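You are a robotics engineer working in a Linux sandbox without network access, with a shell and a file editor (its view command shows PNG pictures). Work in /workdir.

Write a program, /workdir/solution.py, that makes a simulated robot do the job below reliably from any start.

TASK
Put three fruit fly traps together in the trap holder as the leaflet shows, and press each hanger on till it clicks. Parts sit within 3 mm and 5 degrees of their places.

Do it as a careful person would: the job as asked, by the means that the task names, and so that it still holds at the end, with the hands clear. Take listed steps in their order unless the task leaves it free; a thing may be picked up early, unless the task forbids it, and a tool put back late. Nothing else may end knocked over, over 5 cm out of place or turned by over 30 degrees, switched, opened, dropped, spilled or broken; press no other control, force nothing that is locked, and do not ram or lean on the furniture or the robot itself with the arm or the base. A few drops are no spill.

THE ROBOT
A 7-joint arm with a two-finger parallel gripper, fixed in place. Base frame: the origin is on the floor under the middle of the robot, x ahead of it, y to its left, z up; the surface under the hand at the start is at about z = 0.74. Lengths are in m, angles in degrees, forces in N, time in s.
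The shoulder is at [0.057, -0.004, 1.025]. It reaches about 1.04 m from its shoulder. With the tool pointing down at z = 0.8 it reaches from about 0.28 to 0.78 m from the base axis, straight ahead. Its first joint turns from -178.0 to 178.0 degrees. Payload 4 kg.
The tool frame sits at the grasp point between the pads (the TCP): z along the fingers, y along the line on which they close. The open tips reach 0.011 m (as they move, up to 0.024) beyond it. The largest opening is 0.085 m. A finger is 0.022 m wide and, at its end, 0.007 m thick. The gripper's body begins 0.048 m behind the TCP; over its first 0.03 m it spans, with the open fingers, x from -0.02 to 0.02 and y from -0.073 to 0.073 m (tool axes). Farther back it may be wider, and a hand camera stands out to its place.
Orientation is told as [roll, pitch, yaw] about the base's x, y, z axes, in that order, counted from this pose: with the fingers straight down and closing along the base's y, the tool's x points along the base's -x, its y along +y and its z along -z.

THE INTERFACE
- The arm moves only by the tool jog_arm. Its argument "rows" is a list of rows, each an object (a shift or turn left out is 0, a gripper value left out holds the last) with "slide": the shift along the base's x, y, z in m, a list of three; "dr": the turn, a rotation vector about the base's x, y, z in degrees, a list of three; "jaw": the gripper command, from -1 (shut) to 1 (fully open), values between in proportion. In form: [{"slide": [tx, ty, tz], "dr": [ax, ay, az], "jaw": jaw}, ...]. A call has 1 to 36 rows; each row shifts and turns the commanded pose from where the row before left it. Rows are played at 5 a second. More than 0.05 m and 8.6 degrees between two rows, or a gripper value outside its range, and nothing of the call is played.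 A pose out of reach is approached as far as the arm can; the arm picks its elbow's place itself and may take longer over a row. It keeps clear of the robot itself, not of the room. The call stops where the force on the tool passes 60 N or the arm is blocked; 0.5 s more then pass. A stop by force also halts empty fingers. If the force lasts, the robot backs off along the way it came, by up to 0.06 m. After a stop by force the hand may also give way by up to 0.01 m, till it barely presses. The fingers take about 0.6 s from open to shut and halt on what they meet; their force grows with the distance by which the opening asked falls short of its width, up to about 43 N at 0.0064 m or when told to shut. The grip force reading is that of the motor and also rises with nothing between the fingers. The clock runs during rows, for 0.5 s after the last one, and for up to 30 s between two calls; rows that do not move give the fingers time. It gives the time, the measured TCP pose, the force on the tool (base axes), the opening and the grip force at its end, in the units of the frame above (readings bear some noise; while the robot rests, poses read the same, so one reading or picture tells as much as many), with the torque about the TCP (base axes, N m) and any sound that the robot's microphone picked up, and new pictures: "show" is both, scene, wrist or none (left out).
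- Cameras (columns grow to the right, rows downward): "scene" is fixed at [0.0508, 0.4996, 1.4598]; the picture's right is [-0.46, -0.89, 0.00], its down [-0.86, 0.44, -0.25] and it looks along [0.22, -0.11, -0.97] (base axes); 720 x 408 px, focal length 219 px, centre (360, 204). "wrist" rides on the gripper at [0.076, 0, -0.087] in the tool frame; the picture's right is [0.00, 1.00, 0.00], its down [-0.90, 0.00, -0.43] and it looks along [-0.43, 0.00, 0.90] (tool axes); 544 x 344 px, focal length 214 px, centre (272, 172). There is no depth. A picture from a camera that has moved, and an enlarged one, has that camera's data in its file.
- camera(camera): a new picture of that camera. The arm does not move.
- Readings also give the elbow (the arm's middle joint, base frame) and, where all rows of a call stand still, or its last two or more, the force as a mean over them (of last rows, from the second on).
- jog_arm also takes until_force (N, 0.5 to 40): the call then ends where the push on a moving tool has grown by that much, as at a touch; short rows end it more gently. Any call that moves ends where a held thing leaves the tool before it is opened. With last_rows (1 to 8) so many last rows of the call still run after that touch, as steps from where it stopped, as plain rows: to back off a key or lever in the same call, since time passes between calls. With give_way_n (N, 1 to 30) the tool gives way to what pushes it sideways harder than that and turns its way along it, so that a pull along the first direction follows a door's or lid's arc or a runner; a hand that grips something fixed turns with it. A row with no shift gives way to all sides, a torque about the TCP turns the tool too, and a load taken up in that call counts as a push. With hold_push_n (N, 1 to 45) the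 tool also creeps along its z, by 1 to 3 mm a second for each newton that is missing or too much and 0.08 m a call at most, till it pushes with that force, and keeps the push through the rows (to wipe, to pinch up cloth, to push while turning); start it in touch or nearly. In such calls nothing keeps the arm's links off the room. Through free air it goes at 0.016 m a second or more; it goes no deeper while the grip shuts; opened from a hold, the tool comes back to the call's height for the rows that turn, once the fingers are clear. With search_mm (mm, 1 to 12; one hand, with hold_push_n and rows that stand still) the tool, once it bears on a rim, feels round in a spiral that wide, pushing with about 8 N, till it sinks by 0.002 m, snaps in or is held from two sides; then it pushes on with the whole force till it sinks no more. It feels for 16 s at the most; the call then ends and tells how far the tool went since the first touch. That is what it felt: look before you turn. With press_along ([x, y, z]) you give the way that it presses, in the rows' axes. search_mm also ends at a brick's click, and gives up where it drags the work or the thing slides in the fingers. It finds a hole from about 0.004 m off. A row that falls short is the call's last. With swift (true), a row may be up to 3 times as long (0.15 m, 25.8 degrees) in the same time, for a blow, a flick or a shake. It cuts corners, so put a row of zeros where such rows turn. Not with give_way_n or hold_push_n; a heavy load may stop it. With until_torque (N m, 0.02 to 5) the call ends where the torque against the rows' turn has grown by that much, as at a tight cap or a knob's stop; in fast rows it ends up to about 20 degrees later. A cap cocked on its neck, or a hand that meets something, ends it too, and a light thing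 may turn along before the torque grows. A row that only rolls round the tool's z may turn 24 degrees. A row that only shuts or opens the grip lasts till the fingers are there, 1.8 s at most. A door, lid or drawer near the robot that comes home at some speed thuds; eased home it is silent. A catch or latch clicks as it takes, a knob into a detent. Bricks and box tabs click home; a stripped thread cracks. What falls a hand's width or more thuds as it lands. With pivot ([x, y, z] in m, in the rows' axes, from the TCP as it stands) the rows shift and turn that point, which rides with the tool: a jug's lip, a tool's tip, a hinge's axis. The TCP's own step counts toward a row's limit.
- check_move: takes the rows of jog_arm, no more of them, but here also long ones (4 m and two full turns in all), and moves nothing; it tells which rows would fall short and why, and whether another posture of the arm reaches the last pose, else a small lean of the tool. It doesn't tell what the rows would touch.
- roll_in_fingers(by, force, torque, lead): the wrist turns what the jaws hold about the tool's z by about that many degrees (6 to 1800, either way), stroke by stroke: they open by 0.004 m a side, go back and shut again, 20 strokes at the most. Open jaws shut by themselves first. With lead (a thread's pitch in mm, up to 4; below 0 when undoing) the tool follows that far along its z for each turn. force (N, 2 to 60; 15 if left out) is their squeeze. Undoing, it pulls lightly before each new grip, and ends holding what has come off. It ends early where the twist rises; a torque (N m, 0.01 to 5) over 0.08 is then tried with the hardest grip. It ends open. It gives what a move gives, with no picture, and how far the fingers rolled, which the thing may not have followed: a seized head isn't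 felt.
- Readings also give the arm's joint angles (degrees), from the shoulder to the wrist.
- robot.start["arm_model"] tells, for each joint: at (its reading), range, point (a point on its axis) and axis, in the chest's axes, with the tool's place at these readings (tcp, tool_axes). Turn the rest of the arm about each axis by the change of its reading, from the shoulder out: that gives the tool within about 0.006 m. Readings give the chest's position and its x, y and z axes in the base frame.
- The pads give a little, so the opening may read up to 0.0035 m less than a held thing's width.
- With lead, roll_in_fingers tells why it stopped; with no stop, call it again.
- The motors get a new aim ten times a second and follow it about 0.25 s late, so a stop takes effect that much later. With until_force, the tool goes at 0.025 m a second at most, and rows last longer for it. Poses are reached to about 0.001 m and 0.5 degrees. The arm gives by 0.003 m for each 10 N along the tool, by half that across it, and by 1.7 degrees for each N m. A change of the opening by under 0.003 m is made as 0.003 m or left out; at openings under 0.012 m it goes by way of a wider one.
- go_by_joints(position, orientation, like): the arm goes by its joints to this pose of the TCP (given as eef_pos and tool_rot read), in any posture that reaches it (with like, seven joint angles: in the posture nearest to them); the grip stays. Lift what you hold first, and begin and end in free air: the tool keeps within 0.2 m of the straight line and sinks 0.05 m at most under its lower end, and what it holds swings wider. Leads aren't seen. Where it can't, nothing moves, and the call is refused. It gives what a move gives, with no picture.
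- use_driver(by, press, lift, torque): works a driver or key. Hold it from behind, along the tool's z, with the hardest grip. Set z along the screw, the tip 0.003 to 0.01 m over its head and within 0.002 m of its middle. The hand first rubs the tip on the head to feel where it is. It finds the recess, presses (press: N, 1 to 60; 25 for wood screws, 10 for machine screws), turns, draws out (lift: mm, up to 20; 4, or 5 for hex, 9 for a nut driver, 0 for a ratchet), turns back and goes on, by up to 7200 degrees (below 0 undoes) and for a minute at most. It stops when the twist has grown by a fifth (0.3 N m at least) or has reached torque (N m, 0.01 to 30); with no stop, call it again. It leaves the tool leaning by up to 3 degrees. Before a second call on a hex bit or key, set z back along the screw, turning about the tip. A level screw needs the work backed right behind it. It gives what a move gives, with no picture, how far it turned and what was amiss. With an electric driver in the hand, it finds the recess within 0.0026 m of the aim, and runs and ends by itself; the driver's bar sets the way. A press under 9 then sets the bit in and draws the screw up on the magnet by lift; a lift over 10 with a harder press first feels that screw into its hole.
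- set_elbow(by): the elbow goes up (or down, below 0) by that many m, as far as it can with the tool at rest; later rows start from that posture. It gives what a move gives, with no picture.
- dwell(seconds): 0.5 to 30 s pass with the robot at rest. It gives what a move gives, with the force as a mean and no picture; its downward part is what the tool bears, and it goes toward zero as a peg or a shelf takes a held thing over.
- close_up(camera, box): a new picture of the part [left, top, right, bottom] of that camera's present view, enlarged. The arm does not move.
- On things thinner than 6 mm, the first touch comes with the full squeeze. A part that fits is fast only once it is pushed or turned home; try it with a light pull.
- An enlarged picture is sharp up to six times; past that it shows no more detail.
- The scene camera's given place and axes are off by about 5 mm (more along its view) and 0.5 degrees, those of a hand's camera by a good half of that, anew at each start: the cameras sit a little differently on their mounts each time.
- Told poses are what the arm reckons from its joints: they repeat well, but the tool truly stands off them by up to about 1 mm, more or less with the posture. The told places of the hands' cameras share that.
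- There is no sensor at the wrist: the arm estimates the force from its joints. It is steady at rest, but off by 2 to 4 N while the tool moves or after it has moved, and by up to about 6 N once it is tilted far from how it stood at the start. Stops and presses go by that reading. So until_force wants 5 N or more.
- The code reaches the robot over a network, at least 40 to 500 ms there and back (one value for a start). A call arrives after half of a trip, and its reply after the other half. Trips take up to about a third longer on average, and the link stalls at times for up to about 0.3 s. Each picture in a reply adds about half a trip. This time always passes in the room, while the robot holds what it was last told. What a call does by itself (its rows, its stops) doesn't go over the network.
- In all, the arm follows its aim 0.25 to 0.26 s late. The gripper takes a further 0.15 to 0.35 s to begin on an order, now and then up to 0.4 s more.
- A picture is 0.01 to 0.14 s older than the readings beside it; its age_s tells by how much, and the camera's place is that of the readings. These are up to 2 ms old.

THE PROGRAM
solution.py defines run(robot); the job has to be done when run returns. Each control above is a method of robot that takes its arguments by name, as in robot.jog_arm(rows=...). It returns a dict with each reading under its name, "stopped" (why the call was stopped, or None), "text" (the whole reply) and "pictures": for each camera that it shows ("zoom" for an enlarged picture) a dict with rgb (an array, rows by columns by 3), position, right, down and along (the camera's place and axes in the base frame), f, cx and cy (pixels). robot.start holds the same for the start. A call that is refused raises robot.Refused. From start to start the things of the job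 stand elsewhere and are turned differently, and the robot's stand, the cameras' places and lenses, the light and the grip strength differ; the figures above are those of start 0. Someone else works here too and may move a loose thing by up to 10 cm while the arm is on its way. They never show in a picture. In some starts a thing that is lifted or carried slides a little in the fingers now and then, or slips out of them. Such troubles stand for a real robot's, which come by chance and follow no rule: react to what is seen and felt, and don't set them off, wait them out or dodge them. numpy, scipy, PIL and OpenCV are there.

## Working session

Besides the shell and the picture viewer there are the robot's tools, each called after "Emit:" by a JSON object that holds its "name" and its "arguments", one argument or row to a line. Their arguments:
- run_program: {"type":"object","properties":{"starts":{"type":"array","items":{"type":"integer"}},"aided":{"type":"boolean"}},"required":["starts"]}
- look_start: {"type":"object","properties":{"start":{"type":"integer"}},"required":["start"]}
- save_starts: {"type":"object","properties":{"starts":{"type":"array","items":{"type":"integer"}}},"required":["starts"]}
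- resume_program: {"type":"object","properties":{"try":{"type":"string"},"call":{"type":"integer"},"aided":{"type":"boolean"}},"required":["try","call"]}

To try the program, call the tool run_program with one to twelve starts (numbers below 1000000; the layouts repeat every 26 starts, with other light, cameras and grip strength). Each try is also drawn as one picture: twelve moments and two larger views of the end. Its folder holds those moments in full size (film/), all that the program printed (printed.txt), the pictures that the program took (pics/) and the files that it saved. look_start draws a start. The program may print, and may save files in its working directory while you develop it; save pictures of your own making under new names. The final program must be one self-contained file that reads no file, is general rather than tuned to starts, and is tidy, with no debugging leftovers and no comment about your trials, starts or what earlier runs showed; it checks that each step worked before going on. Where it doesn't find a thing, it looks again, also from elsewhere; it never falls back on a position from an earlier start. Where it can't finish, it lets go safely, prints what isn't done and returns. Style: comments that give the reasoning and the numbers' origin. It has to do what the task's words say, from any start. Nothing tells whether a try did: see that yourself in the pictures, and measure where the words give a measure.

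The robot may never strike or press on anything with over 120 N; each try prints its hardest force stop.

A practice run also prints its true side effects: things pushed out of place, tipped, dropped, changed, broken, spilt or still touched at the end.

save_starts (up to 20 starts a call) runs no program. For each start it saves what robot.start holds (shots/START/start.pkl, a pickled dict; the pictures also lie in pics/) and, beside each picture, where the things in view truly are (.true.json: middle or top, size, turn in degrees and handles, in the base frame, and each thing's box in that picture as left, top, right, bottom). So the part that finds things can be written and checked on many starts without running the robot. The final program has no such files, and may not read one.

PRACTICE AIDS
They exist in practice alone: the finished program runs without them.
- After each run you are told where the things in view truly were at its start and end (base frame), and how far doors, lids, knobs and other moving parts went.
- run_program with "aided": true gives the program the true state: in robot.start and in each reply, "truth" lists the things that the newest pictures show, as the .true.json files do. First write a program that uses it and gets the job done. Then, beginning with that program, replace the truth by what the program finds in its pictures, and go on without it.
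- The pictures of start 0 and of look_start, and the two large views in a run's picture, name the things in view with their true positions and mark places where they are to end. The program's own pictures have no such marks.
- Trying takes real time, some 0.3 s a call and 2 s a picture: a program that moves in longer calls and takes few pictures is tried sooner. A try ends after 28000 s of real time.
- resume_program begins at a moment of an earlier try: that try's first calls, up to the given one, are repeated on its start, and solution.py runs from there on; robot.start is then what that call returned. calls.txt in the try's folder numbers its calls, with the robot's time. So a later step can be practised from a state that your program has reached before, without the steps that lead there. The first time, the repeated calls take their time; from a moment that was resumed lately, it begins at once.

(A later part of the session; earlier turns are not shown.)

View /workdir/m1.png

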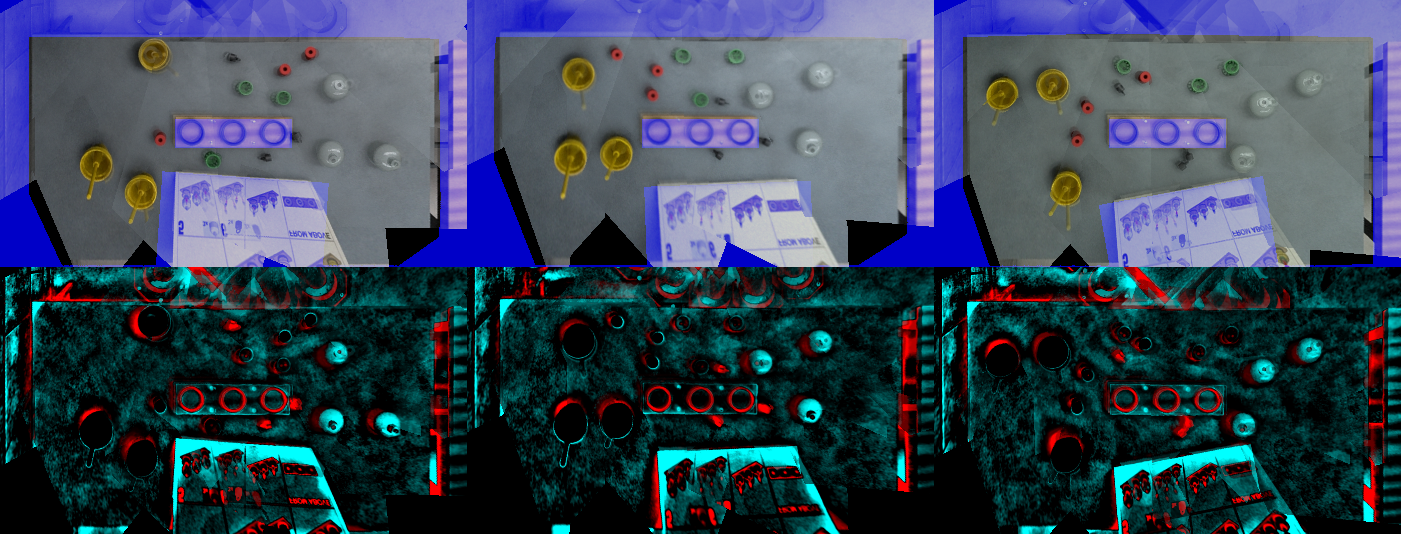

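```bash
cd /workdir && cat build.sh && wc -l src/*.py && cat src/a_geom.py src/b_shapes.py
```

```text
#!/bin/bash
# usage: build.sh [tail file]   concatenates the sources into solution.py
cd /workdir; cat src/[a-y]_*.py ${1:-} > solution.py; python3 -c "import ast;ast.parse(open('solution.py').read())"
  125 src/a_geom.py
  174 src/b_shapes.py
  169 src/c_view.py
  245 src/d_find.py
  142 src/e_arm.py
  855 total
"""Put three fruit fly traps together in the trap holder.

The leaflet's order is: the three bowls into the rings, then onto each bowl's
stem a lure cage (open side up), a lure plug, a dome and last a hanger, whose
eye lies along the holder and which is pressed on till it clicks.

Everything is found with the wrist camera, by fitting the outlines of the
parts to the edges in its pictures.  Lengths are in m and angles in degrees
unless a name or comment says otherwise.
"""
import itertools
from dataclasses import dataclass, replace

import cv2
import numpy as np
from scipy.optimize import least_squares
from scipy.spatial import ConvexHull
from scipy.spatial.transform import Rotation

MM = 1e-3
UP = np.array([0.0, 0.0, 1.0])
TABLE = 0.74                    # height of the table top, from the task


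class Failure(Exception):
    """A step that could not be done."""


# ---------------------------------------------------------------- geometry

def unit(v):
    return v / np.maximum(np.linalg.norm(v, axis=-1, keepdims=True), 1e-12)


def turn(axis, angle):
    """Rotation matrix about 'x', 'y' or 'z'."""
    return Rotation.from_euler(axis, angle, degrees=True).as_matrix()


def rotvec(vector):
    """Rotation matrix of a rotation vector in radians."""
    return Rotation.from_rotvec(vector).as_matrix()


def wrap(angle, period=360.0):
    return (angle + period / 2) % period - period / 2


def bearing(v):
    return float(np.degrees(np.arctan2(v[1], v[0])))


def level(angle):
    """Level unit vector with this bearing."""
    return turn('z', angle)[:, 0]


def apart(a, b):
    """Distance of two points seen from above."""
    return float(np.hypot(a[0] - b[0], a[1] - b[1]))


def at_height(point, z):
    return np.array([point[0], point[1], z])


@dataclass(frozen=True)
class Frame:
    """A rigid placement: an origin, and axes as the columns of a matrix."""
    origin: np.ndarray
    axes: np.ndarray

    def out(self, points):
        return np.asarray(points) @ self.axes.T + self.origin

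    def into(self, points):
        return (np.asarray(points) - self.origin) @ self.axes

    def __matmul__(self, other):
        return Frame(self.out(other.origin), self.axes @ other.axes)

    def inverse(self):
        return Frame(-self.origin @ self.axes, self.axes.T)

    def shifted(self, by):
        return Frame(self.origin + by, self.axes)

    @property
    def axis(self):
        return self.axes[:, 2]

    @property
    def tilt(self):
        return float(np.degrees(np.arccos(np.clip(self.axes[2, 2], -1, 1))))


@dataclass(frozen=True)
class Pose:
    """A pose of the hand.

    heading: bearing of the camera's side of the hand (the tool's x);
    lean:    the fingers point toward the heading by this much;
    roll:    the fingers point to the left of the heading by this much.
    """
    tcp: np.ndarray
    heading: float
    lean: float = 0.0
    roll: float = 0.0

    @property
    def frame(self):
        axes = turn('z', self.heading) @ turn('x', self.roll) @ turn('y', -self.lean)
        return Frame(self.tcp, axes * [1, -1, -1])

    @staticmethod
    def of(frame):
        heading, roll, pitch = Rotation.from_matrix(frame.axes * [1, -1, -1]).as_euler('ZXY', degrees=True)
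        return Pose(frame.origin, heading, -pitch, roll)

    def shifted(self, by):
        return replace(self, tcp=self.tcp + by)

    def at(self, z):
        return replace(self, tcp=at_height(self.tcp, z))


# ---------------------------------------------------------------- the parts

class Shape:
    """A turned part.  Its own frame has the origin in the middle of its foot, z up.

    profile: (radius, height) corners in mm, round the section, outside first;
    hidden:  corners that show no edge worth fitting;
    bulk:    (radius, from, to) cylinders in mm that enclose it, for clearances.
    """
    GRID = 5000                 # cells a metre of the section's bitmap

    def __init__(self, name, profile, bulk, hidden=(), clear=False):
        self.name, self.hidden, self.clear = name, hidden, clear
        self.profile = np.array(profile, float) * MM
        self.bulk = np.array(bulk, float) * MM
        self.radius, self.height = self.bulk[:, 0].max(), self.bulk[:, 2].max()
        size = (self.profile.max(axis=0) * self.GRID).astype(int) + 4
        section = np.zeros(size[::-1], np.uint8)
        corners = np.round((self.profile * self.GRID + [0, 1]) * 16).astype(np.int32)
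        cv2.fillPoly(section, [corners], 1, shift=4)
        self.section = cv2.erode(section, np.ones((3, 3), np.uint8)) > 0

    @staticmethod
    def circle(radius, height, spacing):
        a = np.linspace(0, 2 * np.pi, max(12, int(2 * np.pi * radius / spacing)), endpoint=False)
        cos, sin = np.cos(a), np.sin(a)
        return np.c_[radius * cos, radius * sin, height + 0 * a], np.c_[-sin, cos, 0 * a]

    def contours(self, eye, spacing):
        """(points, tangents) of the corner circles and of the walls' outlines."""
        lines = [self.circle(r, z, spacing) for i, (r, z) in enumerate(self.profile)
                 if r > 0 and i not in self.hidden]
        for (r0, z0), (r1, z1) in zip(self.profile, self.profile[1:]):
            if r0 == 0 or z1 - z0 < 3 * MM:
                continue
            grazing = (r0 + (eye[2] - z0) * (r1 - r0) / (z1 - z0)) / max(np.hypot(*eye[:2]), 1e-6)
            if abs(grazing) >= 1:
                continue
            count = int((z1 - z0) / spacing) + 1
            for side in (-1, 1):
                outward = level(bearing(eye) + side * np.degrees(np.arccos(grazing)))
                run = outward * (r1 - r0) + UP * (z1 - z0)
                points = outward * r0 + UP * z0 + (np.arange(count)[:, None] + 0.5) / count * run
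                lines.append((points, np.tile(unit(run), (count, 1))))
        return lines

    def edges(self, eye, spacing=1.5 * MM):
        """Points and tangents of the edges that can be seen from eye (own frame)."""
        points, tangents = (np.concatenate(column) for column in zip(*self.contours(eye, spacing)))
        if self.clear:
            return points, tangents
        steps = np.r_[np.arange(0.8, 10, 0.7), np.arange(10, 2.2 * self.radius / MM, 1.5)] * MM
        rays = points[:, None] + steps[None, :, None] * unit(eye - points)[:, None]
        rows = np.clip(np.round(rays[..., 2] * self.GRID + 1).astype(int), 0, self.section.shape[0] - 1)
        columns = np.minimum(np.round(np.hypot(rays[..., 0], rays[..., 1]) * self.GRID).astype(int),
                             self.section.shape[1] - 1)
        seen = ~self.section[rows, columns].any(axis=1)
        return points[seen], tangents[seen]

    def convex_pieces(self):
        """Point sets whose convex hulls together make up the part's silhouette."""
        top = int(np.argmax(self.profile[:, 1]))
        rings = [self.circle(r, z, 5 * MM)[0] for r, z in self.profile[:top + 1]]
        return [np.r_[a, b] for a, b in zip(rings, rings[1:])]

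    def surface(self):
        """Points on the enclosing cylinders."""
        return np.concatenate([self.circle(r, z, 10 * MM)[0] for r, low, high in self.bulk
                               for z in np.linspace(low, high, int((high - low) / (12 * MM)) + 2)])

    def distance(self, points):
        """Distance of points (own frame) from the enclosing cylinders."""
        across, along = np.hypot(points[..., 0], points[..., 1]), points[..., 2]
        return np.min([np.hypot(np.maximum(across - r, 0), np.maximum(np.maximum(low - along, along - high), 0))
                       for r, low, high in self.bulk], axis=0)

    def rests(self):
        """(tilt of the axis, height of the foot's middle) for each way it can lie on a table."""
        corners = np.r_[self.profile, self.profile * [-1, 1]]
        hull = ConvexHull(corners)
        return [(float(np.degrees(np.arccos(-nz))), -offset)
                for (nr, nz, offset), (i, j) in zip(hull.equations, hull.simplices)
                if nr > -1e-6 and np.linalg.norm(corners[i] - corners[j]) > 11.5 * MM]


class HangerShape(Shape):
    """The hanger's cap with its eye, a wire ring in the part's xz plane."""
    EYE_HEIGHT, EYE_RADIUS, WIRE = 26 * MM, 7 * MM, 2.2 * MM

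    def wire(self, spacing):
        ring, along = self.circle(self.EYE_RADIUS, 0, spacing)
        return ring[:, [0, 2, 1]] + self.EYE_HEIGHT * UP, along[:, [0, 2, 1]]

    def contours(self, eye, spacing):
        middle, along = self.wire(spacing)
        across = unit(np.cross(along, eye - middle))
        points = np.r_[middle + self.WIRE * across, middle - self.WIRE * across]
        # Seen nearly edge on, one half of the ring hides the other's outline.
        sight = unit(eye - points)
        gaps = np.linalg.norm(np.cross(self.wire(0.5 * MM)[0][None] - points[:, None], sight[:, None]), axis=2)
        free = gaps.min(axis=1) > 0.9 * self.WIRE
        return super().contours(eye, spacing) + [(points[free], np.r_[along, along][free])]

    def convex_pieces(self):
        middle, _ = self.wire(3 * MM)
        ball = unit(np.array([v for v in itertools.product((-1, 0, 1), repeat=3) if any(v)])) * self.WIRE
        return super().convex_pieces() + [np.r_[a + ball, b + ball] for a, b in zip(middle, np.roll(middle, 1, 0))]


# Profiles measured in enlarged wrist pictures, to about 0.3 mm.
BOWL = Shape('bowl', [(0, 0), (29.3, 0), (30, 11), (39, 36), (45.5, 36), (45.5, 48), (43.7, 48), (41.7, 46),
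                      (41.7, 39), (36.5, 39), (27, 4), (15, 4), (9, 46), (5, 46), (5, 127), (3.5, 129), (0, 129)],
             bulk=[(33, 0, 20), (45.5, 20, 48), (5, 48, 129)], hidden=(2, 3))
CAGE = Shape('cage', [(5.7, 0), (21, 0), (21, 23), (19, 23), (17.7, 21.7), (17.7, 4), (5.7, 4)],
             bulk=[(21, 0, 23)])
PLUG = Shape('plug', [(6.1, 0), (15, 0), (16.5, 1.5), (16.5, 30.5), (15, 32), (7.8, 32), (6.1, 30.5)],
             bulk=[(16.5, 0, 32)])
DOME = Shape('dome', [(41, 0), (41, 42.5), (33, 54), (12.5, 61.5), (12.5, 79), (5.8, 79)],
             bulk=[(41, 0, 46), (35, 46, 54), (25, 54, 61), (12.5, 61, 79)], hidden=(2,), clear=True)
HANGER = HangerShape('hanger', [(5.5, 0), (11.5, 0), (11.5, 16), (9.2, 18), (0, 18), (0, 12), (5.5, 12)],
                     bulk=[(11.5, 0, 18), (9, 18, 35)])
# A ring of the holder, with heights above the table; only its flat top is fitted.
RING = Shape('ring', [(39, 22), (39, 23), (33.9, 23)], bulk=[(39, 0, 23)], hidden=(0,), clear=True)
RING_PITCH = 0.125
BOARD = np.array([0.175, 0.048, 0.012])     # half length, half width, thickness
# The leaflet is an A3 sheet on a stand, leaning back.
LEAFLET_HALF_WIDTH, LEAFLET_HEIGHT, LEAFLET_LEAN = 0.21, 0.265, 25.0

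ORDER = (BOWL, CAGE, PLUG, DOME, HANGER)    # the leaflet's steps 2 to 6
# Height of each part's foot above the bowl's foot in the finished trap: the cage
# sits on the cone, the plug on the cage's floor, the dome on the bowl's ledge
# and the hanger on the dome's neck.
SEAT = {BOWL: 0.0, CAGE: 46 * MM, PLUG: 50 * MM, DOME: 39 * MM, HANGER: 118 * MM}


# ---------------------------------------------------------------- the hand

FULL_OPENING = 0.085
BOXES_IN_VIEW = 11              # the fingers' boxes and the palm come before the camera


def tip_reach(opening):
    """How far the tips stand beyond the TCP: they swing on 57 mm links (11 mm open, 24 mm shut)."""
    return np.sqrt(0.0572 ** 2 - (opening / 2 - 0.0055) ** 2) - 0.0326


def hand_boxes(opening):
    """The hand as (low, high) boxes in the tool frame, from its data and a side view."""
    tip, pad = tip_reach(opening), opening / 2
    finger = [((-0.011, pad, tip - 0.008), (0.011, pad + 0.008, tip)),
              ((-0.011, pad, tip - 0.038), (0.011, pad + 0.014, tip - 0.008)),
              ((-0.016, pad, tip - 0.046), (0.016, pad + 0.018, tip - 0.038)),
              ((-0.020, max(pad - 0.005, 0.004), tip - 0.070), (0.020, pad + 0.036, tip - 0.046)),
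              ((-0.020, 0.0, -0.105), (0.020, 0.071, tip - 0.070))]
    mirrored = [((a[0], -b[1], a[2]), (b[0], -a[1], b[2])) for a, b in finger]
    body = [((-0.020, -0.030, -0.105), (0.020, 0.030, -0.048)),     # palm
            ((-0.038, -0.038, -0.26), (0.038, 0.038, -0.105)),      # wrist
            ((0.062, -0.014, -0.120), (0.097, 0.014, -0.086)),      # camera
            ((-0.055, -0.018, -0.124), (-0.03, 0.018, -0.086)),     # block opposite the camera
            ((0.03, -0.048, -0.172), (0.078, 0.048, -0.138))]       # sensor bar behind the camera
    return np.array(finger + mirrored + body)


def hand_surface(opening):
    """Points on the hand, dense at the fingers, for clearances."""
    points = []
    for low, high in hand_boxes(opening):
        spacing = 0.011 if high[2] > -0.06 else 0.02
        grids = [np.linspace(a, b, int((b - a) / spacing) + 2) for a, b in zip(low, high)]
        box = np.array(list(itertools.product(*grids)))
        points.append(box[((box == low) | (box == high)).any(axis=1)])
    return np.concatenate(points)
```

```bash
cd /workdir && cat src/c_view.py src/e_arm.py
```

```text
# ---------------------------------------------------------------- pictures

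# The wrist camera on the tool, as told; its true mount is calibrated at each start.
CAMERA = Frame(np.array([0.0763, 0.0, -0.0867]), turn('y', -25.5) @ turn('z', 90))
WRIST_SIZE = np.array([544, 344])


class View:
    """A picture with its camera.  For the wrist camera, opening says where the fingers are."""

    def __init__(self, picture, opening=None, mount=None):
        self.rgb = np.asarray(picture['rgb'], np.uint8)
        self.size = np.array(self.rgb.shape[1::-1])
        self.f = picture['f']
        self.centre = np.array([picture['cx'], picture['cy']]) - 0.5    # pixel centres are whole numbers
        u, _, vt = np.linalg.svd(np.array([picture['right'], picture['down'], picture['along']]).T)
        self.told = Frame(np.array(picture['position'], float), u @ vt)
        self.tool = self.told @ CAMERA.inverse()
        self.opening = opening
        self.remount(np.zeros(6) if mount is None else mount)
        # On a logarithmic scale an edge is as strong in shade as in light.
        self.log = cv2.GaussianBlur(np.log(self.rgb.astype(np.float32) + 12), (0, 0), 0.8)
        self._tensors = {}

    def remount(self, mount):
        """mount: the camera's true shift (m) and turn (rad) in its own axes."""
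        self.camera = self.told @ Frame(mount[:3], rotvec(mount[3:]))

    def project(self, points):
        local = self.camera.into(points)
        return self.centre + self.f * local[..., :2] / np.maximum(local[..., 2:], 1e-3)

    def on_level(self, pixel, z):
        """Where a pixel's ray meets the height z."""
        ray = self.camera.axes @ np.r_[(np.asarray(pixel) - self.centre) / self.f, 1]
        return self.camera.origin + ray * (z - self.camera.origin[2]) / min(ray[2], -1e-3)

    def scale(self, point):
        """Pixels a metre at this point."""
        return self.f / max(self.camera.into(point)[2], 0.02)

    def shows(self, points):
        """Which points lie in the picture and not behind the hand."""
        pixels = self.project(points)
        seen = ((pixels > 2) & (pixels < self.size - 3)).all(axis=-1) & (self.camera.into(points)[..., 2] > 0.02)
        if self.opening is not None:
            eye = self.tool.into(self.camera.origin)
            rays = self.tool.into(points) - eye
            rays[np.abs(rays) < 1e-9] = 1e-9
            for low, high in hand_boxes(self.opening)[:BOXES_IN_VIEW]:
                a, b = (low - 0.5 * MM - eye) / rays, (high + 0.5 * MM - eye) / rays
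                enter, leave = np.minimum(a, b).max(axis=-1), np.maximum(a, b).min(axis=-1)
                seen &= ~((enter < leave) & (enter < 1) & (leave > 0))
        return seen

    def hand_mask(self):
        mask = np.zeros(self.size[::-1], np.uint8)
        if self.opening is not None:
            for low, high in hand_boxes(self.opening)[:BOXES_IN_VIEW]:
                self.paint(mask, self.tool.out(list(itertools.product(*zip(low - MM, high + MM)))))
        return mask > 0

    def paint(self, mask, points):
        """Fills the outline of a convex body."""
        pixels = np.clip(self.project(points), -5000, 5000)
        cv2.fillConvexPoly(mask, cv2.convexHull(np.round(pixels * 16).astype(np.int32)), 1, shift=4)

    def silhouette(self, shape, frame):
        mask = np.zeros(self.size[::-1], np.uint8)
        for piece in shape.convex_pieces():
            self.paint(mask, frame.out(piece))
        return mask > 0

    @staticmethod
    def sample(image, pixels):
        """Reads an image at an array of pixels with two leading dimensions."""
        return cv2.remap(image, pixels.astype(np.float32), None, cv2.INTER_LINEAR,
                         borderMode=cv2.BORDER_REPLICATE)

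    def tensor(self, blur):
        """The colour gradient's (xx, xy, yy) products, spread over blur pixels."""
        blur = max(0.5, round(blur * 2) / 2)
        if blur not in self._tensors:
            gx, gy = (cv2.Sobel(self.log, cv2.CV_32F, *d, ksize=1) for d in ((1, 0), (0, 1)))
            products = np.dstack([(gx * gx).sum(2), (gx * gy).sum(2), (gy * gy).sum(2)])
            self._tensors[blur] = cv2.GaussianBlur(products, (0, 0), blur) * max(1.0, blur)
        return self._tensors[blur]

    def edges_of(self, shape, frame, spacing=1.5 * MM):
        """The edges of a part that this picture shows: points (own frame), normals (picture)."""
        points, tangents = shape.edges(frame.into(self.camera.origin), spacing)
        seen = self.shows(frame.out(points))
        points, tangents = points[seen], tangents[seen]
        along = unit(self.project(frame.out(points + 0.1 * MM * tangents)) - self.project(frame.out(points)))
        return points, along[:, ::-1] * [1, -1]

    def match(self, pixels, normals, reach):
        """The offset along each normal of the nearest clear edge, and its strength (0 for none)."""
        steps = np.arange(-reach - 1, reach + 1.01, 0.5)
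        lines = pixels[:, None] + steps[None, :, None] * normals[:, None]
        sideways = (normals[:, ::-1] * [1, -1])[:, None]
        values = sum(self.sample(self.log, lines + k * sideways) for k in (-1.5, 0, 1.5)) / 3
        slope = np.linalg.norm(values[:, 2:] - values[:, :-2], axis=2)
        before, here, after, steps = slope[:, :-2], slope[:, 1:-1], slope[:, 2:], steps[2:-2]
        peak = (here > before) & (here >= after) & (here > 0.02)        # grain stays under 0.02
        merit = peak * here / (here + 0.05) * np.exp(-2 * (steps / reach) ** 2)
        best = np.arange(len(pixels)), merit.argmax(axis=1)
        a, b, c = before[best], here[best], after[best]
        offset = steps[best[1]] + 0.25 * (a - c) / np.minimum(a - 2 * b + c, -1e-6)
        return np.where(peak[best], offset, 0), peak[best] * b / (b + 0.03)


def scan(view, shape, frame, shifts, tolerance):
    """How well a part's edges lie on the picture's edges (0 to 1), for each shift of the part."""
    points, normals = view.edges_of(shape, frame, max(2 * MM, shape.radius / 10))
    if len(points) < 20:
        return np.zeros(len(shifts))
    pixels = view.project(frame.out(points)[None] + shifts[:, None])
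    xx, xy, yy = np.moveaxis(view.sample(view.tensor(tolerance * view.scale(frame.origin)), pixels), 2, 0)
    nx, ny = normals.T
    across = np.maximum(xx * nx * nx + 2 * xy * nx * ny + yy * ny * ny, 0)
    excess = np.maximum(np.sqrt(across) - np.sqrt(np.maximum(xx + yy - across, 0)), 0)
    return (excess / (excess + 0.06)).mean(axis=1)


def search(view, shape, frames, plane, reach, step):
    """The best of these frames, each slid by up to reach in a plane (two vectors), and its score."""
    ticks = np.arange(-int(reach / step), int(reach / step) + 1) * step
    shifts = np.array(list(itertools.product(ticks, ticks))) @ np.array(plane)
    scores = np.array([scan(view, shape, frame, shifts, 0.5 * step) for frame in frames])
    i, j = np.unravel_index(scores.argmax(), scores.shape)
    return frames[i].shifted(shifts[j]), float(scores[i, j])


def refine(view, shape, frame, basis, freedom, reaches=(2.5, 1.8, 1.2, 1.0, 0.8, 0.8)):
    """Fits a part to the edges; returns its frame and the share of its edges that were found.

    freedom: how far it may shift along (mm) and turn about (degrees) the columns of basis;
    reaches: how far off an edge may be in each round, in mm.
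    """
    sigma = np.r_[np.array(freedom[:3]) * MM, np.radians(freedom[3:])]
    pivot = frame.out([0, 0, min(shape.height / 2, 0.04)])
    scale = view.scale(pivot)

    def moved(x):
        rotation = rotvec(basis @ (x * sigma)[3:])
        return Frame(pivot + basis @ (x * sigma)[:3] + rotation @ (frame.origin - pivot), rotation @ frame.axes)

    x, found = np.zeros(6), 0.0
    for reach in reaches:
        points, normals = view.edges_of(shape, moved(x))
        if len(points) < 20:
            return frame, 0.0
        pixels = view.project(moved(x).out(points))
        offset, strength = view.match(pixels, normals, max(1.5, reach * MM * scale))
        slopes = np.array([((view.project(moved(x + 0.01 * e).out(points)) - pixels) * normals).sum(1) * 100
                           for e in np.eye(6)]).T
        spread = max(0.5, 0.3 * reach * MM * scale)
        change = np.zeros(6)
        for _ in range(4):
            # Neighbouring points share their errors, so ten count as one against the prior.
            weight = 0.1 * strength / (spread ** 2 + (offset - slopes @ change) ** 2)
            change = np.linalg.solve(slopes.T @ (weight[:, None] * slopes) + np.eye(6),
                                     slopes.T @ (weight * offset) - x)
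        x = x + change
        found = float(np.mean((strength > 0) & (np.abs(offset - slopes @ change) < max(0.7, 0.4 * MM * scale))))
    return moved(x), found


# ---------------------------------------------------------------- the arm

class Stopped(Exception):
    """A move that was to run freely ended early."""


class Arm:
    """Moves the hand and keeps track of the commanded pose.

    The arm sticks within about 1 mm of its aim and rows add up on the aim, not
    on the measured pose.  So the aim is what is tracked here; it is taken anew
    from the readings only after a call that ended early or fell short.
    """
    ROW_STEP, ROW_TURN = 0.045, 8.0     # just under the interface's limits for a row
    MOST_SWING = 160                    # joint 7 ends at 175 from "camera away from the base"

    def __init__(self, robot):
        self.robot = robot
        self.jaw = 1.0
        self.sounds = []
        self._read(robot.start)
        self.aim = self.pose
        model = robot.start['arm_model']
        points = np.array(model['point'] + [model['tcp']])
        chest = Frame(np.array(robot.start['chest position']), np.array(robot.start['chest axes']).T)
        self.shoulder = chest.out(points[1])
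        self.upper, self.fore, self.wrist = (np.linalg.norm(points[b] - points[a])
                                             for a, b in ((1, 3), (3, 5), (5, 7)))

    def _read(self, reply):
        self.reply = reply
        axes = Rotation.from_euler('xyz', reply['tool_rot'], degrees=True).as_matrix() * [-1, 1, -1]
        self.pose = Pose.of(Frame(np.array(reply['eef_pos']), axes))
        self.opening = reply['opening']
        self.force = np.array(reply['force'])

    # Paths run in cylinder coordinates round the shoulder, so that they neither
    # cut through the robot's column nor wind joint 7 past its end.

    def azimuth(self, point):
        return bearing(point - self.shoulder)

    def radius(self, point):
        return apart(point, self.shoulder)

    def swing(self, pose):
        """The hand's heading counted from straight outward: about joint 7's angle."""
        return wrap(pose.heading - self.azimuth(pose.tcp))

    def polar(self, radius, azimuth, z, swing, lean=0.0, roll=0.0):
        return Pose(at_height(self.shoulder + radius * level(azimuth), z), azimuth + swing, lean, roll)

    def path(self, start, goal, step=ROW_STEP, ease=False):
        """The poses after each row from start to goal."""
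        a, b = (np.array([self.radius(p.tcp), self.azimuth(p.tcp), p.tcp[2], self.swing(p), p.lean, p.roll])
                for p in (start, goal))
        change = b - a
        change[1] = wrap(change[1])
        length = np.linalg.norm([change[0], np.radians(change[1]) * max(a[0], b[0]), change[2]])
        angle = np.hypot(abs(change[1] + change[3]) + abs(change[5]), change[4]) + abs(change[5])
        count = max(1, int(np.ceil(max(length / step, angle / self.ROW_TURN) - 1e-6)))
        steps = np.ones(count)
        if ease and count > 1:
            steps = np.r_[0.4, steps[1:], 0.4, 0.2]
        return [self.polar(*(a + change * t)) for t in np.cumsum(steps) / steps.sum()]

    @staticmethod
    def rows(start, poses):
        frames = [p.frame for p in [start] + poses]
        return [{'slide': (b.origin - a.origin).tolist(),
                 'dr': Rotation.from_matrix(b.axes @ a.axes.T).as_rotvec(degrees=True).tolist()}
                for a, b in zip(frames, frames[1:])]

    def strain(self, pose):
        """How near a pose is to the arm's limits, elbow up: 0 is easy, over 1 is out of reach."""
        finger = pose.frame.axis
        to_wrist = pose.tcp - self.wrist * finger - self.shoulder
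        span = np.linalg.norm(to_wrist)
        longest = self.upper + self.fore
        if span > longest - 0.004 or span < 0.27 or np.hypot(*to_wrist[:2]) < 0.15:
            return 2.0
        ahead = to_wrist / span
        along = (span ** 2 + self.upper ** 2 - self.fore ** 2) / (2 * span)
        elbow = ahead * along + unit(UP - ahead * ahead[2]) * np.sqrt(max(self.upper ** 2 - along ** 2, 0))
        bend = np.degrees(np.arccos(np.clip(unit(to_wrist - elbow) @ finger, -1, 1)))
        return max(0.0, 1 - (longest - 0.004 - span) / 0.04, 1 - (span - 0.27) / 0.06,
                   1 - (113 - bend) / 12, 1 - (self.MOST_SWING - abs(self.swing(pose))) / 40)

    def reaches(self, waypoints):
        """Asks the robot whether it could follow these waypoints from where it is."""
        legs = [self.path(a, b) for a, b in zip([self.aim] + waypoints, waypoints)]
        stride = 1
        while True:
            poses = [p for leg in legs for p in leg[::-stride][::-1]]
            if len(poses) <= 36:
                break
            stride += 1
        try:
            return 'would fall short' not in self.robot.check_move(rows=self.rows(self.aim, poses))
        except self.robot.Refused:
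            return False

    def play(self, poses, **options):
        """Plays rows through these poses; returns why it ended early, or None."""
        for first in range(0, len(poses), 36):
            batch = poses[first:first + 36]
            rows = self.rows(self.aim, batch)
            rows[0]['jaw'] = self.jaw
            self._read(self.robot.jog_arm(rows=rows, **options))
            self.sounds += [line for line in self.reply['text'].splitlines() if 'sound' in line or 'heard' in line]
            reason = self.reply['stopped']
            if not reason and 'out of reach' in self.reply['text']:
                reason = 'out of reach'
            self.aim = self.pose if reason else batch[-1]
            if reason:
                return reason
        return None

    def move(self, *waypoints, step=ROW_STEP):
        """Goes through free air and comes to rest."""
        poses = []
        for start, goal in zip((self.aim,) + waypoints, waypoints):
            poses += self.path(start, goal, step, ease=True)
        reason = self.play(poses + poses[-1:])
        if reason:
            raise Stopped(reason)

    def feel(self, goal, force, step=0.004):
        """Goes slowly to the goal; returns why it ended early (a touch), or None."""
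        return self.play(self.path(self.aim, goal, step), until_force=force)

    def set_jaws(self, opening):
        """The command is in proportion to the opening; 5 rows cover its delay and travel."""
        self.jaw = float(np.clip(2 * opening / FULL_OPENING - 1, -1, 1))
        self.play([self.aim] * 5)

    def raise_elbow(self):
        """Turning the hand drags the elbow sideways, which uses up the wrist's range."""
        if abs(self.reply['joint angles'][2]) > 25:
            self._read(self.robot.set_elbow(by=0.3))
```

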